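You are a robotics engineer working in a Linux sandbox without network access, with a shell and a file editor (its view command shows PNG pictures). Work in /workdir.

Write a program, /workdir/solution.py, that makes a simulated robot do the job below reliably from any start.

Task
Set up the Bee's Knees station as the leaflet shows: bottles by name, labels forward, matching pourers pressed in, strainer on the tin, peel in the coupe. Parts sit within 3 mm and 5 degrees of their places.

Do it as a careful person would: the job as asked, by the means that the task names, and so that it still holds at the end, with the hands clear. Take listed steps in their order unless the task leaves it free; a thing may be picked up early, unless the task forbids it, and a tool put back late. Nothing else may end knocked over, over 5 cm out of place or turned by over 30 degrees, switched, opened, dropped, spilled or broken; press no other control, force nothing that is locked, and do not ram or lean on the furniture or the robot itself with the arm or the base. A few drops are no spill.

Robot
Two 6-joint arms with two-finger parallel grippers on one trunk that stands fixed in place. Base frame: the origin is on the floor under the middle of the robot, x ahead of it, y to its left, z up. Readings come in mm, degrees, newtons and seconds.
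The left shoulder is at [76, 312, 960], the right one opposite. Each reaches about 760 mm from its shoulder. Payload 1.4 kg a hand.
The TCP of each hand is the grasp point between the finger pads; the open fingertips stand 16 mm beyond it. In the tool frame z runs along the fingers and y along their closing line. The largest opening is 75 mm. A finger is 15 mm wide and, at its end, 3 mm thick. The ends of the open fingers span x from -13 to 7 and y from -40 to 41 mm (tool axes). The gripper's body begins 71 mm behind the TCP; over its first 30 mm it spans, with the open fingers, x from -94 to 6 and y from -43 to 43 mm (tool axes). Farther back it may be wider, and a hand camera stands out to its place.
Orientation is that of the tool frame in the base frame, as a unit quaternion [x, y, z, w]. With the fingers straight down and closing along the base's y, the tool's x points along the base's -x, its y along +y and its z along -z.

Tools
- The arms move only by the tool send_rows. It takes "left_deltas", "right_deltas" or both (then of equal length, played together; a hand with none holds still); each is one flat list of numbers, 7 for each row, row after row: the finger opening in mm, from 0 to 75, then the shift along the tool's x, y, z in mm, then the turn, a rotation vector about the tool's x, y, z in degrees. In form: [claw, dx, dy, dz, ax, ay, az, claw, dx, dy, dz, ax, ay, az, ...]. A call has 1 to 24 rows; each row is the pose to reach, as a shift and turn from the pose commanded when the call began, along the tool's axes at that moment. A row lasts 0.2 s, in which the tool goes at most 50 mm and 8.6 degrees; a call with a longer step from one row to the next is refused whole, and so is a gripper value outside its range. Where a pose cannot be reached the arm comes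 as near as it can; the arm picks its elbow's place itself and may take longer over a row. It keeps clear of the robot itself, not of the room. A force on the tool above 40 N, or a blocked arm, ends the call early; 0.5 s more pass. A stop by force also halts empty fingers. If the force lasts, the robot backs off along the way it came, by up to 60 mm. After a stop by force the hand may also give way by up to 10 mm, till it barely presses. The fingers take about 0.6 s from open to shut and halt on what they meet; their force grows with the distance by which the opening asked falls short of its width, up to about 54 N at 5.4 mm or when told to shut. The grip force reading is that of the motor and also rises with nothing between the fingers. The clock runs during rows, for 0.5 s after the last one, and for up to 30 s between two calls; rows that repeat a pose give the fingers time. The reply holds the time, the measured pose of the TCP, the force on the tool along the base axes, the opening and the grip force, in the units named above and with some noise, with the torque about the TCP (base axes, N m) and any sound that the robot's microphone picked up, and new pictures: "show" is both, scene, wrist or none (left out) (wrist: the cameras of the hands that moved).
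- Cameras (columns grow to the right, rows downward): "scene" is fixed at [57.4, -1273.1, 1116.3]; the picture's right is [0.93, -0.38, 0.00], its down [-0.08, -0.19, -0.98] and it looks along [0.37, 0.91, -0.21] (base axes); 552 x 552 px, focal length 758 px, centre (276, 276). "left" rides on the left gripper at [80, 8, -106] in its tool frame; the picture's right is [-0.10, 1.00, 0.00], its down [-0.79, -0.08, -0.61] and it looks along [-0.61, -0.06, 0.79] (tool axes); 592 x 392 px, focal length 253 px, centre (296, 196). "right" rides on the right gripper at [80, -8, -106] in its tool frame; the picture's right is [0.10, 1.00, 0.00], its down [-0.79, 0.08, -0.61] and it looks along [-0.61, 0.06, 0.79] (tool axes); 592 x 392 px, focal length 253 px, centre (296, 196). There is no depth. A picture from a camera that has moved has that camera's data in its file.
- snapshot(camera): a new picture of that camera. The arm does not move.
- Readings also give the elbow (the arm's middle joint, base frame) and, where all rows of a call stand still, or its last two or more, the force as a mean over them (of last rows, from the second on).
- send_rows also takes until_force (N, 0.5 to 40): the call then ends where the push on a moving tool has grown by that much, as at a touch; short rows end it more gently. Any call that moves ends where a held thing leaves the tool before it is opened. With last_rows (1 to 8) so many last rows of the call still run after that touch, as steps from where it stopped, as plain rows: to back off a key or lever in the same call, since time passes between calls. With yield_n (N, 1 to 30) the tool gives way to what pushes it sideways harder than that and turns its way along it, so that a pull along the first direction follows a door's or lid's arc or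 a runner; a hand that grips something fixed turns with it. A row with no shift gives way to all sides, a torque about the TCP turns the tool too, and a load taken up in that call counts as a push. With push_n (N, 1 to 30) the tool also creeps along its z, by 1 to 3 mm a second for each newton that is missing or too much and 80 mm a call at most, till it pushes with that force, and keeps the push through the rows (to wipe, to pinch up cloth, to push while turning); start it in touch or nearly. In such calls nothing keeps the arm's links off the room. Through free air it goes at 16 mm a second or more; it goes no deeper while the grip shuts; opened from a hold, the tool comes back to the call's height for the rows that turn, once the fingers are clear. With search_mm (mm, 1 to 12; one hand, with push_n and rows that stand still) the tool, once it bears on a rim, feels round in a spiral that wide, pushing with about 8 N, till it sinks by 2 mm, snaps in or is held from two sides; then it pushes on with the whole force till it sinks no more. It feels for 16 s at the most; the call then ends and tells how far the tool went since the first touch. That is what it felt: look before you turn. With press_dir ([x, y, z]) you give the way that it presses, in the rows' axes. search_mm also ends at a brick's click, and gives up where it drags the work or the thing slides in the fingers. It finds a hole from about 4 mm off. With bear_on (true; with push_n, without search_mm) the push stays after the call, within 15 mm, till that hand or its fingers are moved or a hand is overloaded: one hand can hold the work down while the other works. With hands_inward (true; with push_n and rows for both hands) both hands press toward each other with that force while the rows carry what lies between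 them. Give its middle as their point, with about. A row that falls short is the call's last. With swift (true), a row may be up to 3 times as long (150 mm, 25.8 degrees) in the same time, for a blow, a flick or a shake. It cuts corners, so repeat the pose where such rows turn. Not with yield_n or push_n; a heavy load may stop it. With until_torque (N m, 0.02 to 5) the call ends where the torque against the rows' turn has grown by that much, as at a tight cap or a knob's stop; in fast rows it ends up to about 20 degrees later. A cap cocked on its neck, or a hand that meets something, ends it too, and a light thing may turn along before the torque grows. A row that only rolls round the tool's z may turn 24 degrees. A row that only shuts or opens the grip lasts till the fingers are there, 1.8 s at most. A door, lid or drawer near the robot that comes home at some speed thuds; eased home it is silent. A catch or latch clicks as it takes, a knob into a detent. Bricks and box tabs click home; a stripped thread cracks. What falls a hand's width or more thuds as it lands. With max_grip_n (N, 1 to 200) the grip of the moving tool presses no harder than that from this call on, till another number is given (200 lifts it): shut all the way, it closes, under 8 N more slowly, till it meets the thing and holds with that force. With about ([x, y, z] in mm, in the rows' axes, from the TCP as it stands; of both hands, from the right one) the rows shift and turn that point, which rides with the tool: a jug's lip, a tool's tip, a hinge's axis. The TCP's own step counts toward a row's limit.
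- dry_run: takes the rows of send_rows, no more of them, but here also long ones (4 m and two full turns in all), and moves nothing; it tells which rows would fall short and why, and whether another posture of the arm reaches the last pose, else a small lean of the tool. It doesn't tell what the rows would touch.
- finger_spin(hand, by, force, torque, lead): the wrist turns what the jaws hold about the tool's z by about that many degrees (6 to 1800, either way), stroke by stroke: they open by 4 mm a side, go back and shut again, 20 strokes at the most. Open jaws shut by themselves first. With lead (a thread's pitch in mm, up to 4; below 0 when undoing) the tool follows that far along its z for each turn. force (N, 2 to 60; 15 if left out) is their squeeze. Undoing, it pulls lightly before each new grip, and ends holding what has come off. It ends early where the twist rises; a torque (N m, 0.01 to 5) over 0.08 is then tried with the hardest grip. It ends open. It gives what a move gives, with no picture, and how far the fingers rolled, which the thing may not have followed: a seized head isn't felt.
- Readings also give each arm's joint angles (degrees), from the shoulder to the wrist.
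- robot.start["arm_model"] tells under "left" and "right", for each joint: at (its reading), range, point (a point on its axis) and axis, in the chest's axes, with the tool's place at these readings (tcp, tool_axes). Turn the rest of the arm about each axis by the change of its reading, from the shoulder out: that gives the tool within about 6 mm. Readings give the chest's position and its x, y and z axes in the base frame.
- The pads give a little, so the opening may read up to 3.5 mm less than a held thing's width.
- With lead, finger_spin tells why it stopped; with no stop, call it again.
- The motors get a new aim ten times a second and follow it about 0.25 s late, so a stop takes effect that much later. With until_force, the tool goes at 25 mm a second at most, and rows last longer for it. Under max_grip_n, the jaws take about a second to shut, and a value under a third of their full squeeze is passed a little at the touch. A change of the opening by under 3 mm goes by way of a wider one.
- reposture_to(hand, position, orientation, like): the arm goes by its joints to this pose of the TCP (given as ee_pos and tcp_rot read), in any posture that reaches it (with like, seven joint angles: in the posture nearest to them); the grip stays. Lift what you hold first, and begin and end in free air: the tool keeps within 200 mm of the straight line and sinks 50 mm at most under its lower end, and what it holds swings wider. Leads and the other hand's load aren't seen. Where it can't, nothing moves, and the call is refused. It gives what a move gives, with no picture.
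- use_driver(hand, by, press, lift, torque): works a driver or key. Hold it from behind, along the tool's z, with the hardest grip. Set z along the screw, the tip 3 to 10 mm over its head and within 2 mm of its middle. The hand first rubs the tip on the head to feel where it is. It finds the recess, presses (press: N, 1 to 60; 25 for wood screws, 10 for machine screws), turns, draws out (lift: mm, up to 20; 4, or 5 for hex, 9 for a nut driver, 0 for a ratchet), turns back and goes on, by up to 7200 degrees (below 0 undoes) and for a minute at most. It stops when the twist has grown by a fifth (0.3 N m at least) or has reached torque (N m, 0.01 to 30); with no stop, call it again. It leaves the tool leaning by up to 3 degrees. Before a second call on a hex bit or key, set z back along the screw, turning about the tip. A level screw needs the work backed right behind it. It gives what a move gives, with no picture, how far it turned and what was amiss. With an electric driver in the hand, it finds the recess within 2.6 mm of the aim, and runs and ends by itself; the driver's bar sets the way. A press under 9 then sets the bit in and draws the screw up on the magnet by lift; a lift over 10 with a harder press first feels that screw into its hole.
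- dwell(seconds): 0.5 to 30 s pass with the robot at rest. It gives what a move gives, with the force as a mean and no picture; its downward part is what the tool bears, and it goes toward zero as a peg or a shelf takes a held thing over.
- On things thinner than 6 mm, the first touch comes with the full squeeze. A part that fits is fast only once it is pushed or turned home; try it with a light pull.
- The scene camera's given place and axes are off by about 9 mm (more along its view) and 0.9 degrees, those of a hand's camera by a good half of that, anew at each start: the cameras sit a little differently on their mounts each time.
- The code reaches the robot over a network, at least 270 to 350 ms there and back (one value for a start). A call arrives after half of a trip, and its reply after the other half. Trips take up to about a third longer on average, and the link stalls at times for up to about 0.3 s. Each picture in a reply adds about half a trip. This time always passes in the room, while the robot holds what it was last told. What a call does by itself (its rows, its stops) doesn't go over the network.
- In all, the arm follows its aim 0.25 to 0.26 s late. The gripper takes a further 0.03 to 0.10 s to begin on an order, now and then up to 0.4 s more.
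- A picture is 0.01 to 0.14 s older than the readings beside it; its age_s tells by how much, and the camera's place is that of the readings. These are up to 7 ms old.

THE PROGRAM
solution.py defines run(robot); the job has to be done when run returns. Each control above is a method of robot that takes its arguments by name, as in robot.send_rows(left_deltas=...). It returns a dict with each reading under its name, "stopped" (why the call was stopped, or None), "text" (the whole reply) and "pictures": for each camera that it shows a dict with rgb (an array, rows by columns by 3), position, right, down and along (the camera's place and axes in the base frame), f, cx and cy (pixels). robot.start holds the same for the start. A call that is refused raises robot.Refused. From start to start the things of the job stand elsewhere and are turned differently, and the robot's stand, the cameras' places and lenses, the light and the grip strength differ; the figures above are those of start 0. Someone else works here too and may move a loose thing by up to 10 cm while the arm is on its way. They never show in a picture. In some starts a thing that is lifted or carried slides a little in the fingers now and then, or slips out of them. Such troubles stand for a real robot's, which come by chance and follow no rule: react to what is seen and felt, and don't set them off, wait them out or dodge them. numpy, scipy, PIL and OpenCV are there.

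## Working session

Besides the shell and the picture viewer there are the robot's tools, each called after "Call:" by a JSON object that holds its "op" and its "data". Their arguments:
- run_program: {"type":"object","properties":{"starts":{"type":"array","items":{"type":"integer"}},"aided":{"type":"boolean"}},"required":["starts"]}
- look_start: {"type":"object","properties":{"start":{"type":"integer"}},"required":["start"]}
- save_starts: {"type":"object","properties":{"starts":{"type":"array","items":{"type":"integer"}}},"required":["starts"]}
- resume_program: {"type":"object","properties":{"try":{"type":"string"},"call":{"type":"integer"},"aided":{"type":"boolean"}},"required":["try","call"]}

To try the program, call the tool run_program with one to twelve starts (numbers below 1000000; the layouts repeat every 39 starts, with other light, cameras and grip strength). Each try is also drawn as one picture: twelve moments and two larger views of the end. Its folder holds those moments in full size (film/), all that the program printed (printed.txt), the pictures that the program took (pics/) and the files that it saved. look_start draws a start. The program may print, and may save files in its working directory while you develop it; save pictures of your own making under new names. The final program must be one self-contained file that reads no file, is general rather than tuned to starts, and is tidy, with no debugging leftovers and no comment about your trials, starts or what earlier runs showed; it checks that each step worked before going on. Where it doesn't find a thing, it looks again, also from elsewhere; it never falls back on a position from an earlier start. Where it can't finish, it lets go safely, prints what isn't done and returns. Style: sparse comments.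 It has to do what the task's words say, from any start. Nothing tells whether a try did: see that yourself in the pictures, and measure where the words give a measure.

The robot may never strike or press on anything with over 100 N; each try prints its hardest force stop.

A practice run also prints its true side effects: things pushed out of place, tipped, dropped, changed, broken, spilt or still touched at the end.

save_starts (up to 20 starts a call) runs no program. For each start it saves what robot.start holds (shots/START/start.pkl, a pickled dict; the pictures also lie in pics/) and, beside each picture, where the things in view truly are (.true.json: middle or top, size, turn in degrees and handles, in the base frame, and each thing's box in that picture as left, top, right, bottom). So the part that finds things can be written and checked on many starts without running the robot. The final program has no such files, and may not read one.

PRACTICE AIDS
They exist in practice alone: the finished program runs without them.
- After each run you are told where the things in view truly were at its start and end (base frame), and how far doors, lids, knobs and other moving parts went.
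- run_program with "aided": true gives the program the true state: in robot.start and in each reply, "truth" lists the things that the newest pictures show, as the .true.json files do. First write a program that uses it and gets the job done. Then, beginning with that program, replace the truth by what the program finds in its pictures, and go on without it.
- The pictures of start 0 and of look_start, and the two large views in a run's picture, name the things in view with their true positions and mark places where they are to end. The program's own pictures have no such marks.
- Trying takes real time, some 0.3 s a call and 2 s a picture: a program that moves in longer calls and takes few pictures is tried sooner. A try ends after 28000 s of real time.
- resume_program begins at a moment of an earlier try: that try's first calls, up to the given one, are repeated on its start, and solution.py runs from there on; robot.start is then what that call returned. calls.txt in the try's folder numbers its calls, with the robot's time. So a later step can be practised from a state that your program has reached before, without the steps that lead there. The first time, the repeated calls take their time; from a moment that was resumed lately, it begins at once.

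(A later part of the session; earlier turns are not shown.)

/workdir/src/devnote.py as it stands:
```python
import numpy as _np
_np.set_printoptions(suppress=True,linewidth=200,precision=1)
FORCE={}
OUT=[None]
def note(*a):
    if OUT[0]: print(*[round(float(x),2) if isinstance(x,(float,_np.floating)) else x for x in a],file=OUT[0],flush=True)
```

```bash
cd /workdir; wc -l src/*.py tools/*; cat src/geo.py src/shapes.py
```

```text
    147 src/arm.py
     99 src/body.py
     72 src/dev.py
      6 src/devnote.py
     43 src/explore1.py
     50 src/explore2.py
     72 src/explore3.py
     26 src/explore4.py
    209 src/find.py
    165 src/geo.py
    160 src/handle.py
     70 src/kin.py
    220 src/scene.py
    428 src/shapes.py
     62 src/station.py
    207 src/vision.py
    149 src/watch.py
      6 src/x_scan.py
      6 src/x_survey.py
     21 src/x_trunk.py
      0 tools/__pycache__
    103 tools/boardfit.py
     27 tools/boardgeo.py
     14 tools/build.py
     33 tools/cal0.py
     63 tools/dbg.py
     10 tools/ed.py
      9 tools/est.py
     15 tools/fkcheck.py
      9 tools/jd.py
     51 tools/kinfit.py
     12 tools/mont.py
      3 tools/nt.sh
     10 tools/ov.py
     15 tools/pm.py
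     17 tools/prep.py
     17 tools/rect.py
     14 tools/rect0.py
     34 tools/refine.py
     36 tools/simplan.py
      9 tools/st.py
     17 tools/stiff.py
     15 tools/survey.py
     19 tools/tfind.py
     10 tools/trk.py
      9 tools/vw.py
   2789 total
"""Sets up the Bee's Knees station in the leaflet's order. Lengths are in mm, angles in degrees."""
import itertools
from collections import namedtuple

import cv2
import numpy as np
from scipy import ndimage
from scipy.optimize import linear_sum_assignment
from scipy.sparse import csgraph
from scipy.spatial import distance
from scipy.spatial.transform import Rotation as Rot

RNG = np.random.default_rng(0)
RAD = np.pi / 180
UP = np.array([0.0, 0.0, 1.0])
DOWN = np.diag([-1.0, 1.0, -1.0])
TABLE = 740.0
from devnote import *


class Trouble(Exception):
    """A step did not work out."""


# ---------------------------------------------------------------- poses

def rot(axis, deg):
    a = np.asarray(deg, float) * RAD
    i, j, k = {"x": (1, 2, 0), "y": (2, 0, 1), "z": (0, 1, 2)}[axis]
    R = np.zeros(a.shape + (3, 3))
    R[..., i, i] = R[..., j, j] = np.cos(a)
    R[..., j, i], R[..., i, j], R[..., k, k] = np.sin(a), -np.sin(a), 1.0
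    return R


def rotvec(v):
    return Rot.from_rotvec(v, degrees=True).as_matrix()


def logrot(R):
    return Rot.from_matrix(R).as_rotvec(degrees=True)


def pose(p=(0.0, 0.0, 0.0), R=np.eye(3)):
    p = np.asarray(p, float)
    T = np.zeros(np.broadcast_shapes(p.shape[:-1], R.shape[:-2]) + (4, 4))
    T[..., :3, :3], T[..., :3, 3], T[..., 3, 3] = R, p, 1.0
    return T


def inv(T):
    R = np.swapaxes(T[..., :3, :3], -1, -2)
    return pose(-(R @ T[..., :3, 3:])[..., 0], R)


def apply(T, pts):
    pts = np.asarray(pts, float)
    return pts @ np.swapaxes(T[..., :3, :3], -1, -2) + (T[:3, 3] if T.ndim == 2 else T[..., None, :3, 3])


def nudge(T, x):
    """Shifts a pose and turns it about its own origin, both along the base axes."""
    return pose(T[..., :3, 3] + x[..., :3], rotvec(x[..., 3:]) @ T[..., :3, :3])


def offset(A, B):
    """The nudge that leads from A to B."""
    return np.concatenate([B[..., :3, 3] - A[..., :3, 3],
                           logrot(B[..., :3, :3] @ np.swapaxes(A[..., :3, :3], -1, -2))], -1)


def raised(T, dz):
    return pose([0, 0, dz]) @ T


def norm(v):
    return np.sqrt(np.einsum("...i,...i", v, v))


def unit(v):
    return v / np.maximum(norm(v), 1e-9)[..., None]


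def wrap(deg, period=360.0):
    return (deg + period / 2) % period - period / 2


def bearing(v):
    return np.arctan2(v[..., 1], v[..., 0]) / RAD


def yaw_of(T):
    return bearing(T[..., :3, 0])


def lean_of(T):
    return np.arccos(np.clip(T[..., 2, 2], -1, 1)) / RAD


def aim(yaw, tilt=0.0, bank=0.0):
    """Fingers down, then raised by tilt toward the heading yaw and banked to its left."""
    return rot("z", yaw) @ rot("x", bank) @ rot("y", -np.asarray(tilt)) @ DOWN


def grid(*axes):
    return [a.ravel() for a in np.meshgrid(*axes, indexing="ij")]


def spread(*sigmas):
    return np.diag(np.square(sigmas) + 1e-6)


# ---------------------------------------------------------------- kinematics

SIDE = {"left": 1.0, "right": -1.0}
UPPER, FORE, FORE_BEND = 264.0, np.hypot(245.0, 60.0), np.arctan2(60.0, 245.0)
LOW = np.array([-148.0, -88.0, 22.0, -88.0, -88.0, -118.0])
HIGH = np.array([148.0, 118.0, 162.0, 88.0, 88.0, 118.0])
CHAIN = (((0, 0, 0), "z", 0), ((20, 0, 0), "y", 0), ((0, 0, 264), "y", 90),
         ((245, 0, 60), "y", 90), ((0, 0, -74), "x", 0), ((0, 0, -35.3), "z", 0))
FLANGE = pose([-44, 0, -131], DOWN)
MASSES = ((1, 1.5, (0, 0, 132)), (2, 1.0, (122, 0, 50)), (3, 0.45, (20, 0, -50)),
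          (4, 0.35, (0, 0, 0)), (5, 0.7, (-10, 0, -30)))


def shoulder(hand):
    return np.array([60.0, 300.0 * SIDE[hand], 960.0])


def links(hand, q):
    """The frames of the six links and of the tool."""
    T, out = pose(shoulder(hand)), []
    for j, (p, axis, zero) in enumerate(CHAIN):
        T = T @ pose(p, rot(axis, q[..., j] - zero))
        out.append(T)
    return out + [T @ FLANGE]


def ik(hand, T):
    """Joint angles for tool poses, and the room that is left to the joints' ends and to full stretch."""
    R = T[..., :3, :3]
    w = T[..., :3, 3] - 166.3 * R[..., 2] - 44.0 * R[..., 0] - shoulder(hand)
    a = np.arctan2(w[..., 1], w[..., 0])
    M = rot("z", -a / RAD) @ R @ DOWN
    pitch = np.arctan2(M[..., 0, 2], M[..., 2, 2])
    bend = -np.arcsin(np.clip(M[..., 1, 2], -1, 1))
    roll = np.arctan2(M[..., 1, 0], M[..., 1, 1])
    r = np.hypot(w[..., 0], w[..., 1]) + 74.0 * np.sin(pitch) - 20.0
    z = w[..., 2] + 74.0 * np.cos(pitch)
    d = np.hypot(r, z)
    knee = np.arccos(np.clip((d * d - UPPER ** 2 - FORE ** 2) / (2 * UPPER * FORE), -1, 1))
    q2 = np.arctan2(r, z) - np.arctan2(FORE * np.sin(knee), UPPER + FORE * np.cos(knee))
    q3 = knee + FORE_BEND
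    q = np.stack([a, q2, q3, pitch + np.pi - q2 - q3, bend, roll], -1) / RAD
    return q, np.minimum(np.minimum(q - LOW, HIGH - q).min(-1), (UPPER + FORE - d) / 2)


def gravity_torque(hand, q, load):
    frames, torque = links(hand, q), np.zeros(q.shape)
    for k, mass, centre in MASSES + ((6, load, (0, 0, 0)),):
        p = (frames[k] @ np.append(centre, 1.0))[..., :3]
        for j in range(1, min(k, 5) + 1):
            axis, lever = frames[j][..., :3, "xyz".index(CHAIN[j][1])], p - frames[j][..., :3, 3]
            torque[..., j] += 9.81e-3 * mass * (axis[..., 1] * lever[..., 0] - axis[..., 0] * lever[..., 1])
    return torque
from geo import *
# ---------------------------------------------------------------- shapes

ANY, LIGHTER = np.zeros(3), np.ones(3) / 3
AROUND = np.arange(0.0, 360, 10)


def edge_rows(points, normals, contrast=ANY, weight=1.0):
    """Edge points: place, normal of the sight plane, colour change along it (zero for any), weight."""
    n = len(points)
    return np.c_[points, unit(normals), np.broadcast_to(contrast, (n, 3)), np.broadcast_to(weight, n)]


def crease(curve, eye, contrast=ANY, weight=1.0, facing=(-2, 2), radius=0.0):
    """Edges of a curve where it faces the eye that much; with a radius, one side of a tube around it."""
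    P, along, out = curve
    ray = unit(eye - P)
    m = unit(np.cross(along, ray))
    m *= np.where((m * out).sum(1) < 0, -1.0, 1.0)[:, None]
    face = (ray * out).sum(1)
    return edge_rows(P + np.reshape(radius, (-1, 1)) * m, m, contrast, weight)[(face > facing[0]) & (face < facing[1])]


def tube(curve, eye, radius, weight=1.0):
    return np.vstack([crease(curve, eye, ANY, weight, radius=s * radius) for s in (1, -1)])


def squircle(angle, p):
    """Support distance and point, at a normal's angle, of a unit section that is round for p = 2, square for 1."""
    u = np.stack([np.cos(angle), np.sin(angle)], -1)
    p = np.broadcast_to(p, np.shape(angle))[..., None]
    s = (np.abs(u) ** p).sum(-1, keepdims=True) ** (1 / p)
    return s[..., 0], np.sign(u) * (np.abs(u) / s) ** (p - 1)


def ring(r, z, n=32, centre=(0, 0), p=2.0, inward=False):
    a = (np.arange(n) + 0.5) * 2 * np.pi / n
    u = np.c_[np.cos(a), np.sin(a), np.zeros(n)]
    out = unit(np.sign(u) * np.abs(u) ** (1 / (p - 1)))
    P = np.c_[r * squircle(bearing(out) * RAD, p)[1] + centre, np.full(n, z)]
    return P, np.cross(UP, out), -out if inward else out


def strokes(corners, normal=UP, step=8.0, closed=True):
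    """Points along a polygon that runs counterclockwise about the normal."""
    corners, parts = np.array(corners, float), []
    for a, b in zip(corners, np.roll(corners, -1, 0) if closed else corners[1:]):
        n = max(2, round(norm(b - a) / step))
        parts.append(np.c_[a + np.outer((np.arange(n) + 0.7) / (n + 0.4), b - a), np.tile(unit(b - a), (n, 1))])
    parts = np.vstack(parts)
    return parts[:, :3], parts[:, 3:], np.cross(parts[:, 3:], normal)


def oblong(x, y, a, b, z, step=8.0, inward=False):
    return strokes([(x - a, y - b, z), (x + a, y - b, z), (x + a, y + b, z), (x - a, y + b, z)],
                   -UP if inward else UP, step)


def contour(profile, heights, eye, contrast=ANY, weight=1.0):
    """Silhouette of a turned profile of rows (r, z) or (r, z, p)."""
    profile, z = np.array(profile, float), np.tile(heights, 2).astype(float)
    side = np.repeat([1.0, -1.0], len(heights))

    def section(angle, at):
        r = np.interp(at, profile[:, 1], profile[:, 0])
        s, xy = squircle(angle, np.interp(at, profile[:, 1], profile[:, 2]) if profile.shape[1] > 2 else 2.0)
        return r * s, r[:, None] * xy

    toward = bearing(eye) * RAD
    angle = toward + side * np.pi / 2
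    for _ in range(3 if profile.shape[1] > 2 else 1):
        high, low = section(angle, z + 1)[0], section(angle, z - 1)[0]
        slope = (high - low) / 2
        cos = ((high + low) / 2 + slope * (eye[2] - z)) / max(norm(eye[:2]), 1e-3)
        angle = toward + side * np.arccos(np.clip(cos, -1, 1))
    rows = edge_rows(np.c_[section(angle, z)[1], z], np.c_[np.cos(angle), np.sin(angle), -slope], contrast, weight)
    return rows[np.abs(cos) < 0.9]


def past_disc(rows, eye, r, z):
    """The edge points that a level disc does not hide."""
    share = (z - rows[:, 2]) / (eye[2] - rows[:, 2] + 1e-9)
    return rows[(share < 1e-3) | (share > 1) | (norm(rows[:, :2] + share[:, None] * (eye[:2] - rows[:, :2])) > r)]


def box_gap(p, centre, half):
    d = np.abs(p - centre) - half
    return norm(np.maximum(d, 0)) + np.minimum(np.maximum(np.maximum(d[..., 0], d[..., 1]), d[..., -1]), 0)


class Turned:
    """Signed distance to an outline of rows (r, z) that is turned about z."""

    def __init__(self, outline):
        inside = np.zeros((800, 300), np.uint8)
        cv2.fillPoly(inside, [np.int32(np.round((np.array(outline)[:, :2] + (0, 100)) * 2))], 1)
        self.table = (cv2.distanceTransform(1 - inside, cv2.DIST_L2, 0)
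                      - cv2.distanceTransform(inside, cv2.DIST_L2, 0)) / 2

    def __call__(self, p):
        r, z = np.hypot(p[..., 0], p[..., 1]) * 2 + 0.5, p[..., 2] * 2 + 200.5
        return self.table[np.clip(z, 0, 799).astype(int), np.minimum(r, 299).astype(int)]


def hollow(profile, wall, floor):
    return [(0, 0)] + profile + [(r - wall, z) for r, z in profile[::-1] if z > floor] + [(0, floor)]


def pinches(heading, tilt, lowest, x=0.0, aside=0.0, bank=0.0, pad=(0, 0, 9)):
    """Tool poses with the pads over (x, 0), or aside of it along the closing line, and the fingertips that low."""
    R = aim(heading, tilt, bank)
    T = pose(np.c_[x - aside * np.sin(heading * RAD), aside * np.cos(heading * RAD), 0 * heading], R) @ inv(pose(pad))
    T[:, 2, 3] += lowest - apply(T, [(7, 0, 16), (-7, 0, 16)])[..., 2].min(1)
    return T


class Shape:
    """A rigid part whose origin is the middle of its foot.

    It gives edges(eye), gap(points) and grasps(): families of (tool poses, opening, width held, costs)."""
    bounds = ((0, 0, 0), (0, 0, 0))
    round, period = False, 360
    outline = None
    mass, squeeze, push = 0.0, 200, 3.0
    approach, lift, depth = 60.0, 32.0, 14.0

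    def __init__(self):
        low, high = np.array(self.bounds, float)
        self.middle, self.half = (low + high) / 2, (high - low) / 2
        self.skin_points = None

    def skin(self):
        """Points all over the surface."""
        if self.skin_points is None:
            p = np.stack(grid(*[np.arange(a, b + 0.1, 1.5) for a, b in zip(*self.bounds)]), 1)
            p = p[np.abs(self.gap(p)) < 1.0]
            p = p[np.argsort(-norm(p - self.middle))]
            self.skin_points = p[np.unique(np.floor(p / 13), axis=0, return_index=True)[1]]
        return self.skin_points


class ShutFingers(Shape):
    OUTLINE = np.array([(8.9, 1.05, 15), (8.9, 3.7, 0), (8.9, 6.2, -14), (8.9, 11.05, -26), (8.9, 16.25, -38)])

    def edges(self, eye):
        return np.vstack([crease(strokes(self.OUTLINE * (1, s, 1), (-s, 0, 0), 4, False), eye, weight=0.3) for s in (1, -1)])


class Board(Shape):
    bounds = ((-150, -100, 0), (150, 100, 24))
    TOP, FLOOR, BACK, FRONT, PLATES = 24.0, 10.0, 56.0, -50.0, 12.0
    COLUMNS, RADII = (-95.0, 0.0, 95.0), (30.1, 21.3, 35.3)
    INKS = ((0.6, -0.6, 0.0), (-0.3, -0.4, 0.5), (-0.6, 0.0, 0.4))

    def __init__(self):
        super().__init__()
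        top = oblong(0, 0, 150, 100, self.TOP, 12)
        self.curves = [(top, LIGHTER, 1.0, (-2, 0)), (top, -LIGHTER, 1.0, (0.15, 2)),
                       (oblong(0, 0, 150, 100, 0, 12), LIGHTER, 0.7, (0.15, 2))]
        for z, contrast, weight in ((self.TOP, -LIGHTER, 1.0), (self.FLOOR, LIGHTER, 0.4)):
            walls = [oblong(x, self.BACK, 27.5, 27.5, z, 9, True) for x in self.COLUMNS]
            walls += [ring(r, z, 24, (x, self.FRONT), inward=True) for x, r in zip(self.COLUMNS, self.RADII)]
            self.curves.append(([np.vstack(w) for w in zip(*walls)], contrast, weight, (0.3, 2)))
        self.curves += [(oblong(x, self.PLATES, 34.2, 8.9, self.TOP, 10), ink, 0.6, (-2, 2))
                        for x, ink in zip(self.COLUMNS, self.INKS)]

    def edges(self, eye):
        return np.vstack([crease(curve, eye, *rest) for curve, *rest in self.curves])

    def gap(self, p):
        i = np.clip(np.round(p[..., 0] / 95) + 1, 0, 2).astype(int)
        x = p[..., 0] - np.take(self.COLUMNS, i)
        pocket = np.minimum(np.maximum(np.abs(x), np.abs(p[..., 1] - self.BACK)) - 27.5,
                            np.hypot(x, p[..., 1] - self.FRONT) - np.take(self.RADII, i))
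        return np.maximum(box_gap(p, self.middle, self.half), -np.maximum(pocket, self.FLOOR - p[..., 2]))


class Holder(Shape):
    bounds = ((-25, -95, 0), (25, 95, 24))
    HOLES, SEAT = (-70.0, 0.0, 70.0), 6.0
    outline, period = oblong(0, 0, 25, 95, 24), 180

    def edges(self, eye):
        return np.vstack([crease(self.outline, eye, LIGHTER, facing=(-2, 0)),
                          crease(oblong(0, 0, 25, 95, 0), eye, LIGHTER, facing=(0, 2))])

    def gap(self, p):
        hole = np.hypot(p[..., 0], wrap(p[..., 1], 70.0)) - 10.5
        return np.maximum(box_gap(p, self.middle, self.half), -hole)


class Leaflet(Shape):
    bounds = ((-210, -97, 0), (210, 97, 266))
    FACE = pose([0, -96, 3], rot("x", 62))

    def edges(self, eye):
        def on_face(corners, **how):
            return strokes(apply(self.FACE, corners), self.FACE[:3, 2], 14, **how)
        sides = [on_face(c, closed=False) for c in ([(210, 0, 0), (210, 297, 0), (-210, 297, 0), (-210, 0, 0)],
                                                    [(-210, 0, 0), (210, 0, 0)])]
        return np.vstack([crease(sides[0], eye), crease(sides[1], eye, -LIGHTER)])

    def gap(self, p):
        face = apply(inv(self.FACE), p)[..., 2]
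        back = (p[..., 1] - 97 + 0.19 * p[..., 2]) * 0.98
        return np.maximum(box_gap(p, self.middle, self.half), np.maximum(face, back))


class Bottle(Shape):
    bounds = ((-27, -27, 0), (27, 27, 170))
    mass = 0.4
    HEIGHT, FACE = 170.0, 26.4
    LABEL = (17.4, 30.0, 55.5, 73.0)
    PROFILE = [(25.7, 0, 1.25), (25.7, 85, 1.25), (24.4, 97, 1.33), (20.8, 112, 1.55), (17.3, 125, 1.85),
               (14.9, 136, 2.0), (14.5, 146, 2.0), (14.5, 165, 2.0), (15.1, 167, 2.0), (15.1, 170, 2.0)]
    LIQUID = (23.6, 77.7)
    LIP = (13.5, 168.9, 1.6)
    outline, period = ring(*LIP[:2]), 90
    turned = Turned([(0, 0, 0)] + PROFILE + [(0, 170, 0)])

    def __init__(self, ink, liquid):
        """Takes the tints of the label's band and of the liquid. Faces holds the odds of each to bear the label."""
        super().__init__()
        self.ink, self.liquid, self.faces = np.array(ink), np.array(liquid), np.zeros(4)

    def edges(self, eye):
        rows = [contour(self.PROFILE, np.arange(8, 84, 5), eye),
                contour(self.PROFILE, np.arange(90, 162, 6), eye, weight=0.6),
                tube(ring(*self.LIP[:2], 20), eye, self.LIP[2], 0.8),
                crease(ring(*self.LIQUID, 32, p=1.25), eye, weight=0.4),
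                crease(ring(25.0, 0.7, 32, p=1.25), eye, weight=0.4, facing=(0.1, 2))]
        if self.faces[0] > 0.5 and unit(eye - (0, -self.FACE, 52))[1] < -0.25:
            a, low, mid, high = self.LABEL
            y, out = -self.FACE, (0, -1, 0)
            frame = strokes([(-a, y, low), (a, y, low), (a, y, high), (-a, y, high)], out, 4)
            band = strokes([(-a, y, mid), (a, y, mid)], out, 4, False)
            rows += [crease(frame, eye, weight=2.0), crease(band, eye, LIGHTER, 2.0)]
        return np.vstack(rows)

    def gap(self, p):
        x, y = np.abs(p[..., 0]) + 1e-6, np.abs(p[..., 1])
        n = np.interp(p[..., 2], (85, 130), (5, 2))
        return self.turned(np.stack([(x ** n + y ** n) ** (1 / n), 0 * x, p[..., 2]], -1))

    def grasps(self):
        heading, tilt = grid(AROUND, (0, 15, 30, 45, 55, 65, 75, 85))
        return [(pinches(heading, tilt, 147, pad=(-2, 0, 7)), 60, 30, np.abs(tilt - 45) / 90)]


class Pourer(Shape):
    bounds = ((-18, -15, 0), (15, 15, 83))
    approach, lift, depth = 80.0, 34.0, 18.0
    PLUG = 18.0
    PROFILE = [(8.0, 0), (8.8, 17.9), (15.0, 18), (15.0, 30.4), (11.5, 34)]
    SPOUT = np.array([(0, 34, 4.6), (0, 44, 4.3), (-0.6, 52.5, 3.9), (-2.9, 62.5, 3.4), (-8.1, 72.5, 2.9), (-14.2, 82, 2.4)])
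    turned = Turned([(0, 0)] + PROFILE + [(0, 34)])

    def __init__(self, hue, saturation):
        super().__init__()
        self.colour, self.spot = (hue, saturation), (0, 0, 26)

    def spout(self, z):
        x, height, r = self.SPOUT.T
        return np.stack([np.interp(z, height, x), 0 * z, z], -1), np.interp(z, height, r)

    def edges(self, eye):
        z = np.arange(38, 81, 2.5)
        P, r = self.spout(z)
        along = unit(self.spout(z + 1)[0] - self.spout(z - 1)[0])
        across = np.tile(norm(np.cross(along, unit(eye - P))) > 0.3, 2)
        low, high, top = self.PROFILE[2:]
        rows = np.vstack([tube((P, along, np.cross(along, eye - P)), eye, r)[across],
                          contour(self.PROFILE, [3, 6, 9, 12, 15], eye, LIGHTER, 0.6),
                          contour(self.PROFILE, np.arange(20, 29, 2), eye, weight=1.5),
                          crease(ring(*low, 28), eye, facing=(-2 if eye[2] < 10 else 0.05, 2)),
                          crease(ring(*high, 28), eye, facing=(-0.75, 0)),
                          crease(ring(*high, 28), eye, weight=0.4, facing=(0, 2)),
                          crease(ring(*top, 20), eye, weight=0.6, facing=(-2, -0.75)),
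                          crease(ring(*self.PROFILE[0], 12), eye, weight=0.6, facing=(0.2, 2) if eye[2] > 0 else (-2, 0))])
        return past_disc(past_disc(rows, eye, low[0] - 0.3, low[1] + 0.5), eye, high[0] - 0.3, high[1] - 0.5)

    def gap(self, p):
        centre, r = self.spout(np.clip(p[..., 2], 34, 81))
        return np.minimum(self.turned(p), norm(p - centre) - r)

    def grasps(self):
        heading, tilt = grid(AROUND, (0, 15, 30, 40, 50, 60, 70))
        on_spout = (np.abs(np.sin(heading * RAD)) > 0.8) & (tilt < 45)
        return [(pinches(heading, tilt, self.PLUG + 2), 52, 29, np.abs(tilt - 35) / 90 + on_spout)]


class Tin(Shape):
    bounds = ((-38, -38, 0), (38, 38, 120))
    round = True
    mass = 0.12
    PROFILE = [(27.3, 0), (37.5, 120)]
    RIM = (37.0, 119.2, 1.05)
    outline = ring(*RIM[:2])
    gap = Turned([(0, 0)] + PROFILE + [(36, 120), (27, 2), (0, 2)])

    def edges(self, eye):
        return np.vstack([contour(self.PROFILE, np.arange(5, 116, 6), eye), tube(self.outline, eye, self.RIM[2], 0.7),
                          crease(ring(*self.PROFILE[0]), eye, facing=(0.15, 2))])

    def grasps(self):
        heading, tilt, side = grid(AROUND, (0, 15, 30, 45), (1, -1))
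        rim = pinches(heading, tilt, 102, aside=36 * side, bank=-4.3 * side), 26, 1.5, 0.3 + tilt / 90
        heading, tilt = grid(AROUND, (58, 65, 72))
        return [rim, (pinches(heading, tilt, 58), 75, 66, 0.5 + 0 * tilt)]


class Jigger(Shape):
    bounds = ((-24, -24, 0), (24, 24, 93))
    round = True
    mass = 0.06
    PROFILE = [(20.0, 0), (9.0, 35), (8.4, 42), (23.3, 92)]
    RIM = (22.8, 92.0, 0.5)
    outline = ring(*RIM[:2], 24)
    gap = Turned([(0, 0)] + PROFILE + [(22, 92), (8, 44), (0, 44)])

    def edges(self, eye):
        body = np.vstack([contour(self.PROFILE, np.r_[3:33:4, 46:90:4], eye), crease(ring(*self.PROFILE[0], 24), eye, facing=(-0.1, 2))])
        return np.vstack([past_disc(body, eye, *self.RIM[:2]), tube(self.outline, eye, self.RIM[2], 0.7)])

    def grasps(self):
        heading, tilt = grid(AROUND, (0, 15, 30, 45, 55, 65))
        return [(pinches(heading, tilt, 80, pad=(-2, 0, 6)), 70, 46, np.abs(tilt - 25) / 90)]


class Coupe(Shape):
    bounds = ((-45, -45, 0), (45, 45, 118))
    round = True
    mass, squeeze = 0.12, 25
    PROFILE = [(34.0, 0), (34.0, 2), (10.0, 7), (5.0, 15), (5.0, 56), (8.0, 62), (20.0, 70), (32.0, 80),
               (40.0, 92), (44.0, 105), (44.5, 118)]
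    RIM = (43.3, 116.9, 1.3)
    outline = ring(*RIM[:2], 40)
    FLOOR = 68.0
    gap = Turned(hollow(PROFILE, 3, FLOOR))

    def edges(self, eye):
        return np.vstack([tube(self.outline, eye, self.RIM[2]),
                          contour(self.PROFILE, np.r_[18:56:5, 72:114:4], eye, weight=0.5),
                          crease(ring(self.PROFILE[0][0], 1.0), eye, weight=0.5)])

    def grasps(self):
        heading, tilt, side = grid(AROUND, (0, 15, 30, 45, 55), (1, -1))
        return [(pinches(heading, tilt, 105, aside=43 * side), 24, 3, np.abs(tilt - 15) / 60)]


class Strainer(Shape):
    bounds = ((-36, -47, 0), (110, 47, 12))
    mass, push, depth = 0.04, 1.5, 10.0
    DISC, TOP = 34.0, 11.2
    HANDLE = [(38, -8.2), (101, -10.5), (108.5, -4.5), (108.5, 4.5), (101, 10.5), (38, 8.2)]
    EAR = (120.0, 36.0, 50.0, 6.0)

    def __init__(self):
        super().__init__()
        disc = ring(self.DISC, self.TOP, 48)
        turn, near, far, half = self.EAR
        a = np.abs(bearing(disc[0]))
        ear = np.array([(near, -half, self.TOP), (far, -half, self.TOP), (far, half, self.TOP), (near, half, self.TOP)])
        curves = [[c[(a > 18) & (np.abs(a - turn) > 14)] for c in disc],
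                  strokes([(x, y, self.TOP) for x, y in self.HANDLE], step=5, closed=False)]
        curves += [strokes(ear @ rot("z", s * turn).T, step=4, closed=False) for s in (1, -1)]
        self.outline = [np.vstack(part) for part in zip(*curves)]

    def edges(self, eye):
        return crease(self.outline, eye)

    def gap(self, p):
        ear = np.stack([p[..., 0], np.abs(p[..., 1]), p[..., 2]], -1) @ rot("z", self.EAR[0])
        disc = box_gap(np.stack([np.hypot(p[..., 0], p[..., 1]), p[..., 2]], -1), (0, 5.7), (self.DISC, 5.7))
        return np.minimum(disc, np.minimum(box_gap(p, (70, 0, 10.6), (40, 9, 1)), box_gap(ear, (40, 0, 10.6), (10, 6, 1))))

    def grasps(self):
        heading, tilt, x = grid((0.0, 180.0), (-30, -15, 0, 15, 30, 45), (56, 70))
        return [(pinches(heading, tilt, 3.5, x), 38, 17, np.abs(tilt - 10) / 60 + (x - 56) / 30)]


class Dish(Shape):
    bounds = ((-32, -32, 0), (32, 32, 8))
    round = True
    FLOOR = 3.5
    outline = ring(32.1, 7.6, 40)
    gap = Turned([(0, 0), (24, 0), (32, 6), (32, 8), (22, FLOOR), (0, FLOOR)])

    def edges(self, eye):
        return crease(self.outline, eye, (0, -0.3, -0.7))


class Peel(Shape):
    """A strip wound about x."""
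    bounds = ((-16, -8, 0), (16, 8, 16))
    period, colour, spot = 180, (49, 0.6), (0, 0, 13)
    squeeze, push = 4, 1.0
    approach, lift, depth = 80.0, 70.0, 0.0
    WIND = (7.3, 12.8, 4.3, -275.0, 0.0)
    ZEST = np.array([-0.35, -0.25, 0.6])

    def edges(self, eye):
        r, reach, half, sweep, phase = self.WIND
        u = np.linspace(-0.97, 0.97, 44)
        a = (sweep * u + phase) * RAD
        radial, x = np.c_[0 * a, np.sin(a), np.cos(a)], np.tile((1.0, 0, 0), (len(u), 1))
        P, along = reach * u[:, None] * x + r * radial + 8 * UP, unit(reach / (sweep * RAD) * x + r * np.cross(radial, x))
        ray = unit(eye - P)
        face = (radial * ray).sum(1)
        rows = []
        for side in (x, -x):
            through = P + half * side - (2 * r * face / (1.001 - ray[:, 0] ** 2))[:, None] * ray
            turn = np.arctan2(through[:, 1], through[:, 2] - 8) / RAD - phase - sweep * through[:, 0] / reach
            hidden = (face < 0) & (np.abs(wrap(turn) * reach / sweep) < half) & (np.abs(through[:, 0]) < reach + half)
            rows.append(crease((P + half * side, along, side), eye, np.outer(face > 0, self.ZEST))[~hidden])
        for i in np.flatnonzero(face[1:] * face[:-1] < 0):
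            share = face[i] / (face[i] - face[i + 1])
            at, out = (v[i] + share * (v[i + 1] - v[i]) for v in (P, radial))
            rows.append(edge_rows(at + 0.5 * out + np.outer((-2.5, 0, 2.5), x[0]), np.tile(out, (3, 1)), self.ZEST, 1.5))
        return np.vstack(rows)

    def gap(self, p):
        return box_gap(np.stack([p[..., 0], np.hypot(p[..., 1], p[..., 2] - 8)], -1), (0, 7.7), (15.5, 0.3))

    def grasps(self):
        heading, tilt = grid((0.0, 180.0), (-15, 0, 10, 20, 30, 40))
        return [(pinches(heading, tilt, 3.0), 28, 16, np.abs(tilt - 15) / 60),
                (pinches(heading + 90, tilt, 3.0), 42, 31, 1.5 + np.abs(tilt - 15) / 60)]wc: tools/__pycache__: Is a directory
```

```bash
cd /workdir; cat src/handle.py src/station.py src/dev.py 2>/dev/null || cat tools/dev.py
```

```text
from find import *
# ---------------------------------------------------------------- handling things


def about(T, point, *sigmas):
    """The covariance of a pose that is loose by sigmas about one of its points."""
    L = lever(T[:3, 3] - apply(T, point))
    return L @ spread(*sigmas) @ L.T


def upright(thing, T):
    if lean_of(T) > 4:
        return T
    middle = pose(thing.shape.middle)
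    return pose((T @ middle)[:3, 3], rot("z", yaw_of(T))) @ inv(middle)


class Handler(Finder):
    """Takes things up and sets them down by what the cameras see."""
    SIDEWAYS = np.array([1, 1, 0, 1, 1, 1])

    def refit(self, thing, views, shift, lean, turn, point=None):
        shape = thing.shape
        cov = about(thing.pose, shape.middle if point is None else point, shift, shift, shift, lean, lean, 0 if shape.round else turn)
        fit = max((Fit(shape, thing.pose, cov, views, self.known(thing)) for _ in range(3)), key=lambda f: f.evidence)
        note("  refit", thing.name, fit.seen, fit.quality, fit.completeness(), offset(thing.pose, fit.pose))
        return fit

    def inspect(self, thing):
        """Finds a thing anew from close by."""
        arm = self.nearest_arm(thing.middle())
        views = self.close_views(arm, thing, thing.pose, 3)
        fit = self.refit(thing, views, 3, 2, 10)
        if fit.quality < 0.26:
            raise Trouble(f"the {thing.name} is not where it was")
        thing.pose = upright(thing, fit.pose)
        if lean_of(thing.pose) < 1:
            thing.pose = upright(thing, self.refit(thing, views, 1, 0.2, 4).pose)
        if isinstance(thing.shape, Bottle):
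            self.read_label(thing, views)
            self.seek_label(arm, thing)

    def sight(self, arm, thing, *slack):
        """Fits a thing as the arm's own camera sees it, free of the arm's errors."""
        view = self.look(arm)
        view.pose, view.cov = arm.tool() @ arm.mount(), np.zeros((6, 6))
        arm.carry()
        fit = self.refit(thing, [view], *slack)
        if fit.quality < 0.22:
            raise Trouble(f"the {thing.name} is not where it was")
        thing.pose = fit.pose

    def pick(self, arm, thing, grasp):
        shape, G = thing.shape, grasp.pose
        self.park(self.other(arm))
        arm.claw = grasp.opening
        self.go(arm, [arm.solve(backed(thing.pose @ G, shape.approach))[0]])
        self.sight(arm, thing, 3, 0.3, 0.7, G[:3, 3])
        arm.near = shape
        arm.step(backed(thing.pose @ G, 42))
        arm.step(backed(thing.pose @ G, 24))
        self.sight(arm, thing, 1.5, 0.2, 0.7, G[:3, 3])
        arm.step(backed(thing.pose @ G, 8))
        arm.glide(thing.pose @ G, 1.3)
        arm.set_claw(0.0, max_grip_n=shape.squeeze)
        note(" gripped", arm.width, grasp.width)
        if abs(arm.width - grasp.width) > 5:
            raise Trouble(f"the fingers missed the {thing.name}")
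        arm.held, arm.hold, arm.load = thing, inv(arm.tool()) @ thing.pose, shape.mass
        arm.hold[1, 3] -= apply(arm.hold, G[:3, 3])[1]
        T = arm.target
        for height in (6, 16, shape.lift):
            arm.step(raised(T, height))
        arm.near = None
        self.sight(arm, thing, 1.0, 0.3, 0.7, G[:3, 3])
        arm.hold = inv(arm.tool()) @ thing.pose

    def observe(self, arm, base, place):
        """Learns from the other hand's camera where the thing in a hand is over its place."""
        thing, watcher, views = arm.held, self.other(arm), []
        skin = thing.shape.skin()
        skin = skin[skin[:, 2] < 85][::2]
        points = np.vstack([apply(thing.pose, skin), apply(raised(place, thing.shape.depth + 2), skin * (1, 1, 0))])

        def dislike(toward, q):
            used = unit(np.array([(view.pose[:3, 3] - place[:3, 3]) * (1, 1, 0) for view in views] + [UP]))
            return 2 * np.abs(toward[:, 2] - 0.5) + 2.5 * np.abs(unit(toward * (1, 1, 0)) @ used.T).max(1) ** 2

        for _ in range(3):
            views.append(self.register(watcher, self.look_at(watcher, points, 140, dislike, [thing])))
        views.append(self.look(arm))
        if base is not self.board:
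            base.pose = self.refit(base, views, 1.0, 0.2, 0.5).pose
            for view in views:
                self.pin(view, base)
        fit = self.refit(thing, views, 1.5, 1.5, 3, inv(arm.hold)[:3, 3])
        if fit.quality < 0.22:
            raise Trouble(f"the {thing.name} is not where it was")
        thing.pose, arm.hold = fit.pose, inv(arm.tool()) @ fit.pose

    def sink(self, arm, place, rim, end):
        """Lowers a held thing to a height over its place, or till it stalls under a light push; gives its height."""
        def height():
            return (arm.held.pose - place)[2, 3]

        push, miss = 0.0, np.zeros(6)
        for _ in range(40):
            before = height()
            if before < end or push > arm.held.shape.push:
                break
            above = before > rim - 1.5
            pace = 4.0 if not above else 0.0 if rim and rim + 1 < before < rim + 4 and norm(miss[:2]) > 0.8 else 2.0
            miss = arm.move_held(raised(place, before - pace), self.SIDEWAYS * above, push)
            sunk = before - height()
            push = 1.3 * push + 0.3 if sunk < 0.2 * pace else 0.5 * push if sunk > pace + 1 else push
        note(" down", height())
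        return height()

    def press(self, arm, place):
        """Pushes a pourer home and tries it with a light pull."""
        arm.sounds = ""
        for push in (3.0, 6.0, 8.0, 10.0, 12.0):
            if push < 9 or "snap" not in arm.sounds:
                arm.move_held(raised(place, (arm.held.pose - place)[2, 3]), self.SIDEWAYS, push)
                note(" pressed", push, (arm.held.pose - place)[2, 3], arm.sounds)
        arm.lag = np.zeros(6)
        arm.move_held(place, np.zeros(6), -2.0)
        note(" pulled", (arm.held.pose - place)[2, 3])
        return (arm.held.pose - place)[2, 3] < 3.5

    def put(self, arm, base, place):
        """Sets the held thing down, on the table or in its seat on a base."""
        thing, shape = arm.held, arm.held.shape
        self.go(arm, [arm.solve(raised(place, shape.lift) @ inv(arm.hold))[0]])
        arm.near = shape
        if base is None:
            arm.glide(raised(place, 8) @ inv(arm.hold), 2.0, arm.hold[:3, 3])
            self.sink(arm, place, 0.0, -3.0)
            return
        seat = place[:3, 3] - base.pose[:3, 3]
        for _ in range(5):
            arm.glide(raised(place, shape.depth + 8) @ inv(arm.hold), 2.0, arm.hold[:3, 3])
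            self.observe(arm, base, place)
            place = pose(base.pose[:3, 3] + seat, place[:3, :3])
            arm.glide(raised(place, shape.depth + 6) @ inv(arm.hold), 1.2, arm.hold[:3, 3])
            if self.sink(arm, place, shape.depth, 0.5) < max(shape.depth - 6, 4):
                if not isinstance(base.shape, Bottle) or self.press(arm, place):
                    return
        raise Trouble(f"the {thing.name} does not go into its place")

    def let_go(self, arm, opening):
        arm.target = arm.tool()
        for share in (0.5, 0.0) if arm.load > 0.1 else (0.0,):
            arm.load, arm.lag = share * arm.load, share * arm.lag
            arm.step(arm.target, np.zeros(6))
        arm.held = None
        arm.set_claw(opening)
        self.park(self.other(arm))
        arm.step(backed(arm.target, arm.near.approach))
        arm.near = None
from handle import *
# ---------------------------------------------------------------- the job


class Station(Handler):
    STEPS = (("gin bottle", "lemon bottle", "honey bottle"), ("green pourer", "yellow pourer", "orange pourer"),
             ("tin",), ("strainer",), ("jigger",), ("coupe",), ("peel",))

    def __init__(self, robot):
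        shapes = {
            "board": Board(), "leaflet": Leaflet(), "holder": Holder(), "tin": Tin(), "jigger": Jigger(),
            "strainer": Strainer(), "dish": Dish(), "coupe": Coupe(),
            "gin bottle": Bottle((-0.35, 0.14), (-0.03, -0.05)), "lemon bottle": Bottle((0.11, 0.9), (-0.05, 0.2)),
            "honey bottle": Bottle((0.41, 0.25), (0.13, 0.07)),
            "green pourer": Pourer(158, 0.4), "yellow pourer": Pourer(50, 0.7), "orange pourer": Pourer(16, 0.6), "peel": Peel()}
        super().__init__(robot, [Thing(name, shape) for name, shape in shapes.items()])
        self.seats = {"strainer": ("tin", (0, 0, 110), 180), "peel": ("coupe", (0, 0, 71), 0)}
        for x, bottle, pourer, tool in zip(Board.COLUMNS, *self.STEPS[:2], ("tin", "jigger", "coupe")):
            self.seats[bottle] = "board", (x, Board.BACK, Board.FLOOR), 0
            self.seats[pourer] = bottle, (0, 0, Bottle.HEIGHT - Pourer.PLUG), 0
            self.seats[tool] = "board", (x, Board.FRONT, Board.FLOOR), 0

    def goals(self, thing):
        base, at, yaw = self.seats[thing.name]
        T = pose(apply(self.things[base].pose, at), rot("z", yaw_of(self.board.pose) + yaw))
        return T @ TURNS[::1 if thing.shape.round else 18 if isinstance(thing.shape, Peel) else 36]

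    def in_place(self, thing):
        middle = pose(thing.shape.middle)
        miss = offset(thing.pose @ middle, self.goals(thing) @ middle)
        miss = miss[np.abs(miss[:, 5]).argmin()] * (1, 1, 1, 1, 1, not thing.shape.round)
        note(" in place?", thing.name, miss)
        return norm(miss[:2]) < 4 and abs(miss[2]) < 5 and norm(miss[3:]) < 8

    def bring(self, thing):
        for _ in range(4):
            self.inspect(thing)
            if self.in_place(thing):
                return
            arm, grasp, place, final, choice = self.next_move(thing, self.goals(thing), 0.0)
            base = self.things[self.seats[thing.name][0] if final else "holder"] if place[2, 3] > TABLE + 1 else None
            note("MOVE", thing.name, arm.hand, grasp[0][:3, 3], lean_of(grasp[0]), "to", place[:3, 3], yaw_of(place), final)
            self.pick(arm, thing, grasp)
            self.put(arm, base, place)
            self.let_go(arm, grasp.opening)

    def work(self):
        self.find_leaflet(self.calibrate())
        self.survey()
        self.todo = [name for step in self.STEPS for name in step]
        self.carry_on()

    def carry_on(self):
        while self.todo:
            self.bring(self.things[self.todo[0]])
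            self.todo.pop(0)
        for arm in self.arms:
            self.park(arm)


def run(robot):
    Station(robot).work()
# development helpers: logging of views, truth and notes
import pickle,time,os,sys,traceback
import devnote
class Spy:
    def __init__(s,robot):
        s.r=robot;s.start=robot.start;s.Refused=robot.Refused;s.n=0;s.truth={};s.calls=[];s.see(robot.start)
    def see(s,r):
        for t in r.get('truth') or []: s.truth[t['name']]=dict(t,n=s.n)
        for h in ('left','right'): devnote.FORCE[h]=r.get(h+'_wrist_force')
        for p in (r.get('pictures') or {}).values(): p['n']=s.n;p['truth']=dict(s.truth)
    def __getattr__(s,k):
        def f(**kw):
            r=getattr(s.r,k)(**kw);s.n+=1;s.see(r)
            s.calls.append((s.n,k,kw,{a:b for a,b in r.items() if a not in('pictures','text')}))
            odd={a:b for a,b in r.items() if a not in s.start and 'mean force' not in a and 'joints allow' not in a and a not in('text','truth','stopped','taken')}
            if odd or r.get('stopped'): note('  REPLY',s.n,r.get('stopped'),odd)
            return r
        return f
VIEWS=[];JOINTS=[]
def _patch():
    old=Watch.register
    def register(self,arm,shot):
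        picture=shot.picture;devnote.OUT[0].write('%d'%picture['n'])
        v=old(self,arm,shot);cv2.imwrite('view%d.png'%picture['n'],v.rgb[:,:,::-1]);v.n=picture['n'];v.hand=arm.hand
        VIEWS[:]=[d for d in VIEWS if d['n']!=v.n]
        VIEWS.append(dict(n=v.n,f=v.f,centre=v.centre,hand=arm.hand,pose=v.pose,cov=v.cov,spheres=v.spheres,open=np.packbits(v.open),shot=tuple(shot[:6]),truth=picture['truth'],on_board=v.on_board,
            est={t.name:t.pose for t in self.known()},held=[a.held and a.held.name for a in self.arms],tools=[a.tool() for a in self.arms],widths=[a.width for a in self.arms]))
        return v
    Watch.register=register
    old_read=Arm.read
    def read(self,reply):
        old_read(self,reply);JOINTS.append([self.robot.n,self.hand,self.q,self.command,self.load])
    Arm.read=read
    old_send=Arm.send
    def send(self,*a,**k):
        try: return old_send(self,*a,**k)
        finally: JOINTS[-1][3]=self.command
    Arm.send=send
    old_bring=Station.bring
    def bring(self,thing,*a):
        note('CHECKPOINT',checkpoint(self),thing.name)
        if STOP and thing.name==STOP: raise SystemError('stop')
        return old_bring(self,thing,*a)
    Station.bring=bring
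    old_init=Scene.__init__
    def init(self,*a): old_init(self,*a);LIVE.append(self)
    Scene.__init__=init
LIVE=[]
def checkpoint(st):
    spy=st.arms[0].robot
    class P(pickle.Pickler):
        def persistent_id(s,o): return 'robot' if o is spy else o.__name__ if isinstance(o,type) and globals().get(o.__name__) is o else None
    P(open('state%d.pkl'%spy.n,'wb')).dump((st,spy.truth));return spy.n
RESUME=STOP=None
def resume(spy):
    run,n=RESUME
    class U(pickle.Unpickler):
        def persistent_load(s,k): return spy if k=='robot' else globals()[k]
    st,spy.truth=U(open(f'/workdir/runs/{run}/state{n}.pkl','rb')).load();spy.n=n;LIVE.append(st)
    for t in st.things.values(): t.shape.skin_points=None
    for a in st.arms: a.__dict__.setdefault('sounds','');a.__dict__.setdefault('near',None)
    after_resume(st)
def after_resume(st): st.carry_on()
_patch()
def run(robot):
    devnote.OUT[0]=open('notes.txt','w');spy=Spy(robot);t0=time.time()
    try: resume(spy) if RESUME else main(spy)
    except Exception:
        note('CRASH',[(f.name,f.lineno) for f in traceback.extract_tb(sys.exc_info()[2])],repr(sys.exc_info()[1]));LIVE and note('END',checkpoint(LIVE[0]));print(traceback.format_exc()[-90:])
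    pickle.dump((VIEWS,spy.calls),open('log.pkl','wb'))
    pickle.dump(JOINTS,open('joints.pkl','wb'))
    print('real',round(time.time()-t0),'cpu',round(time.process_time()),'calls',spy.n,'pics',len(VIEWS))
```

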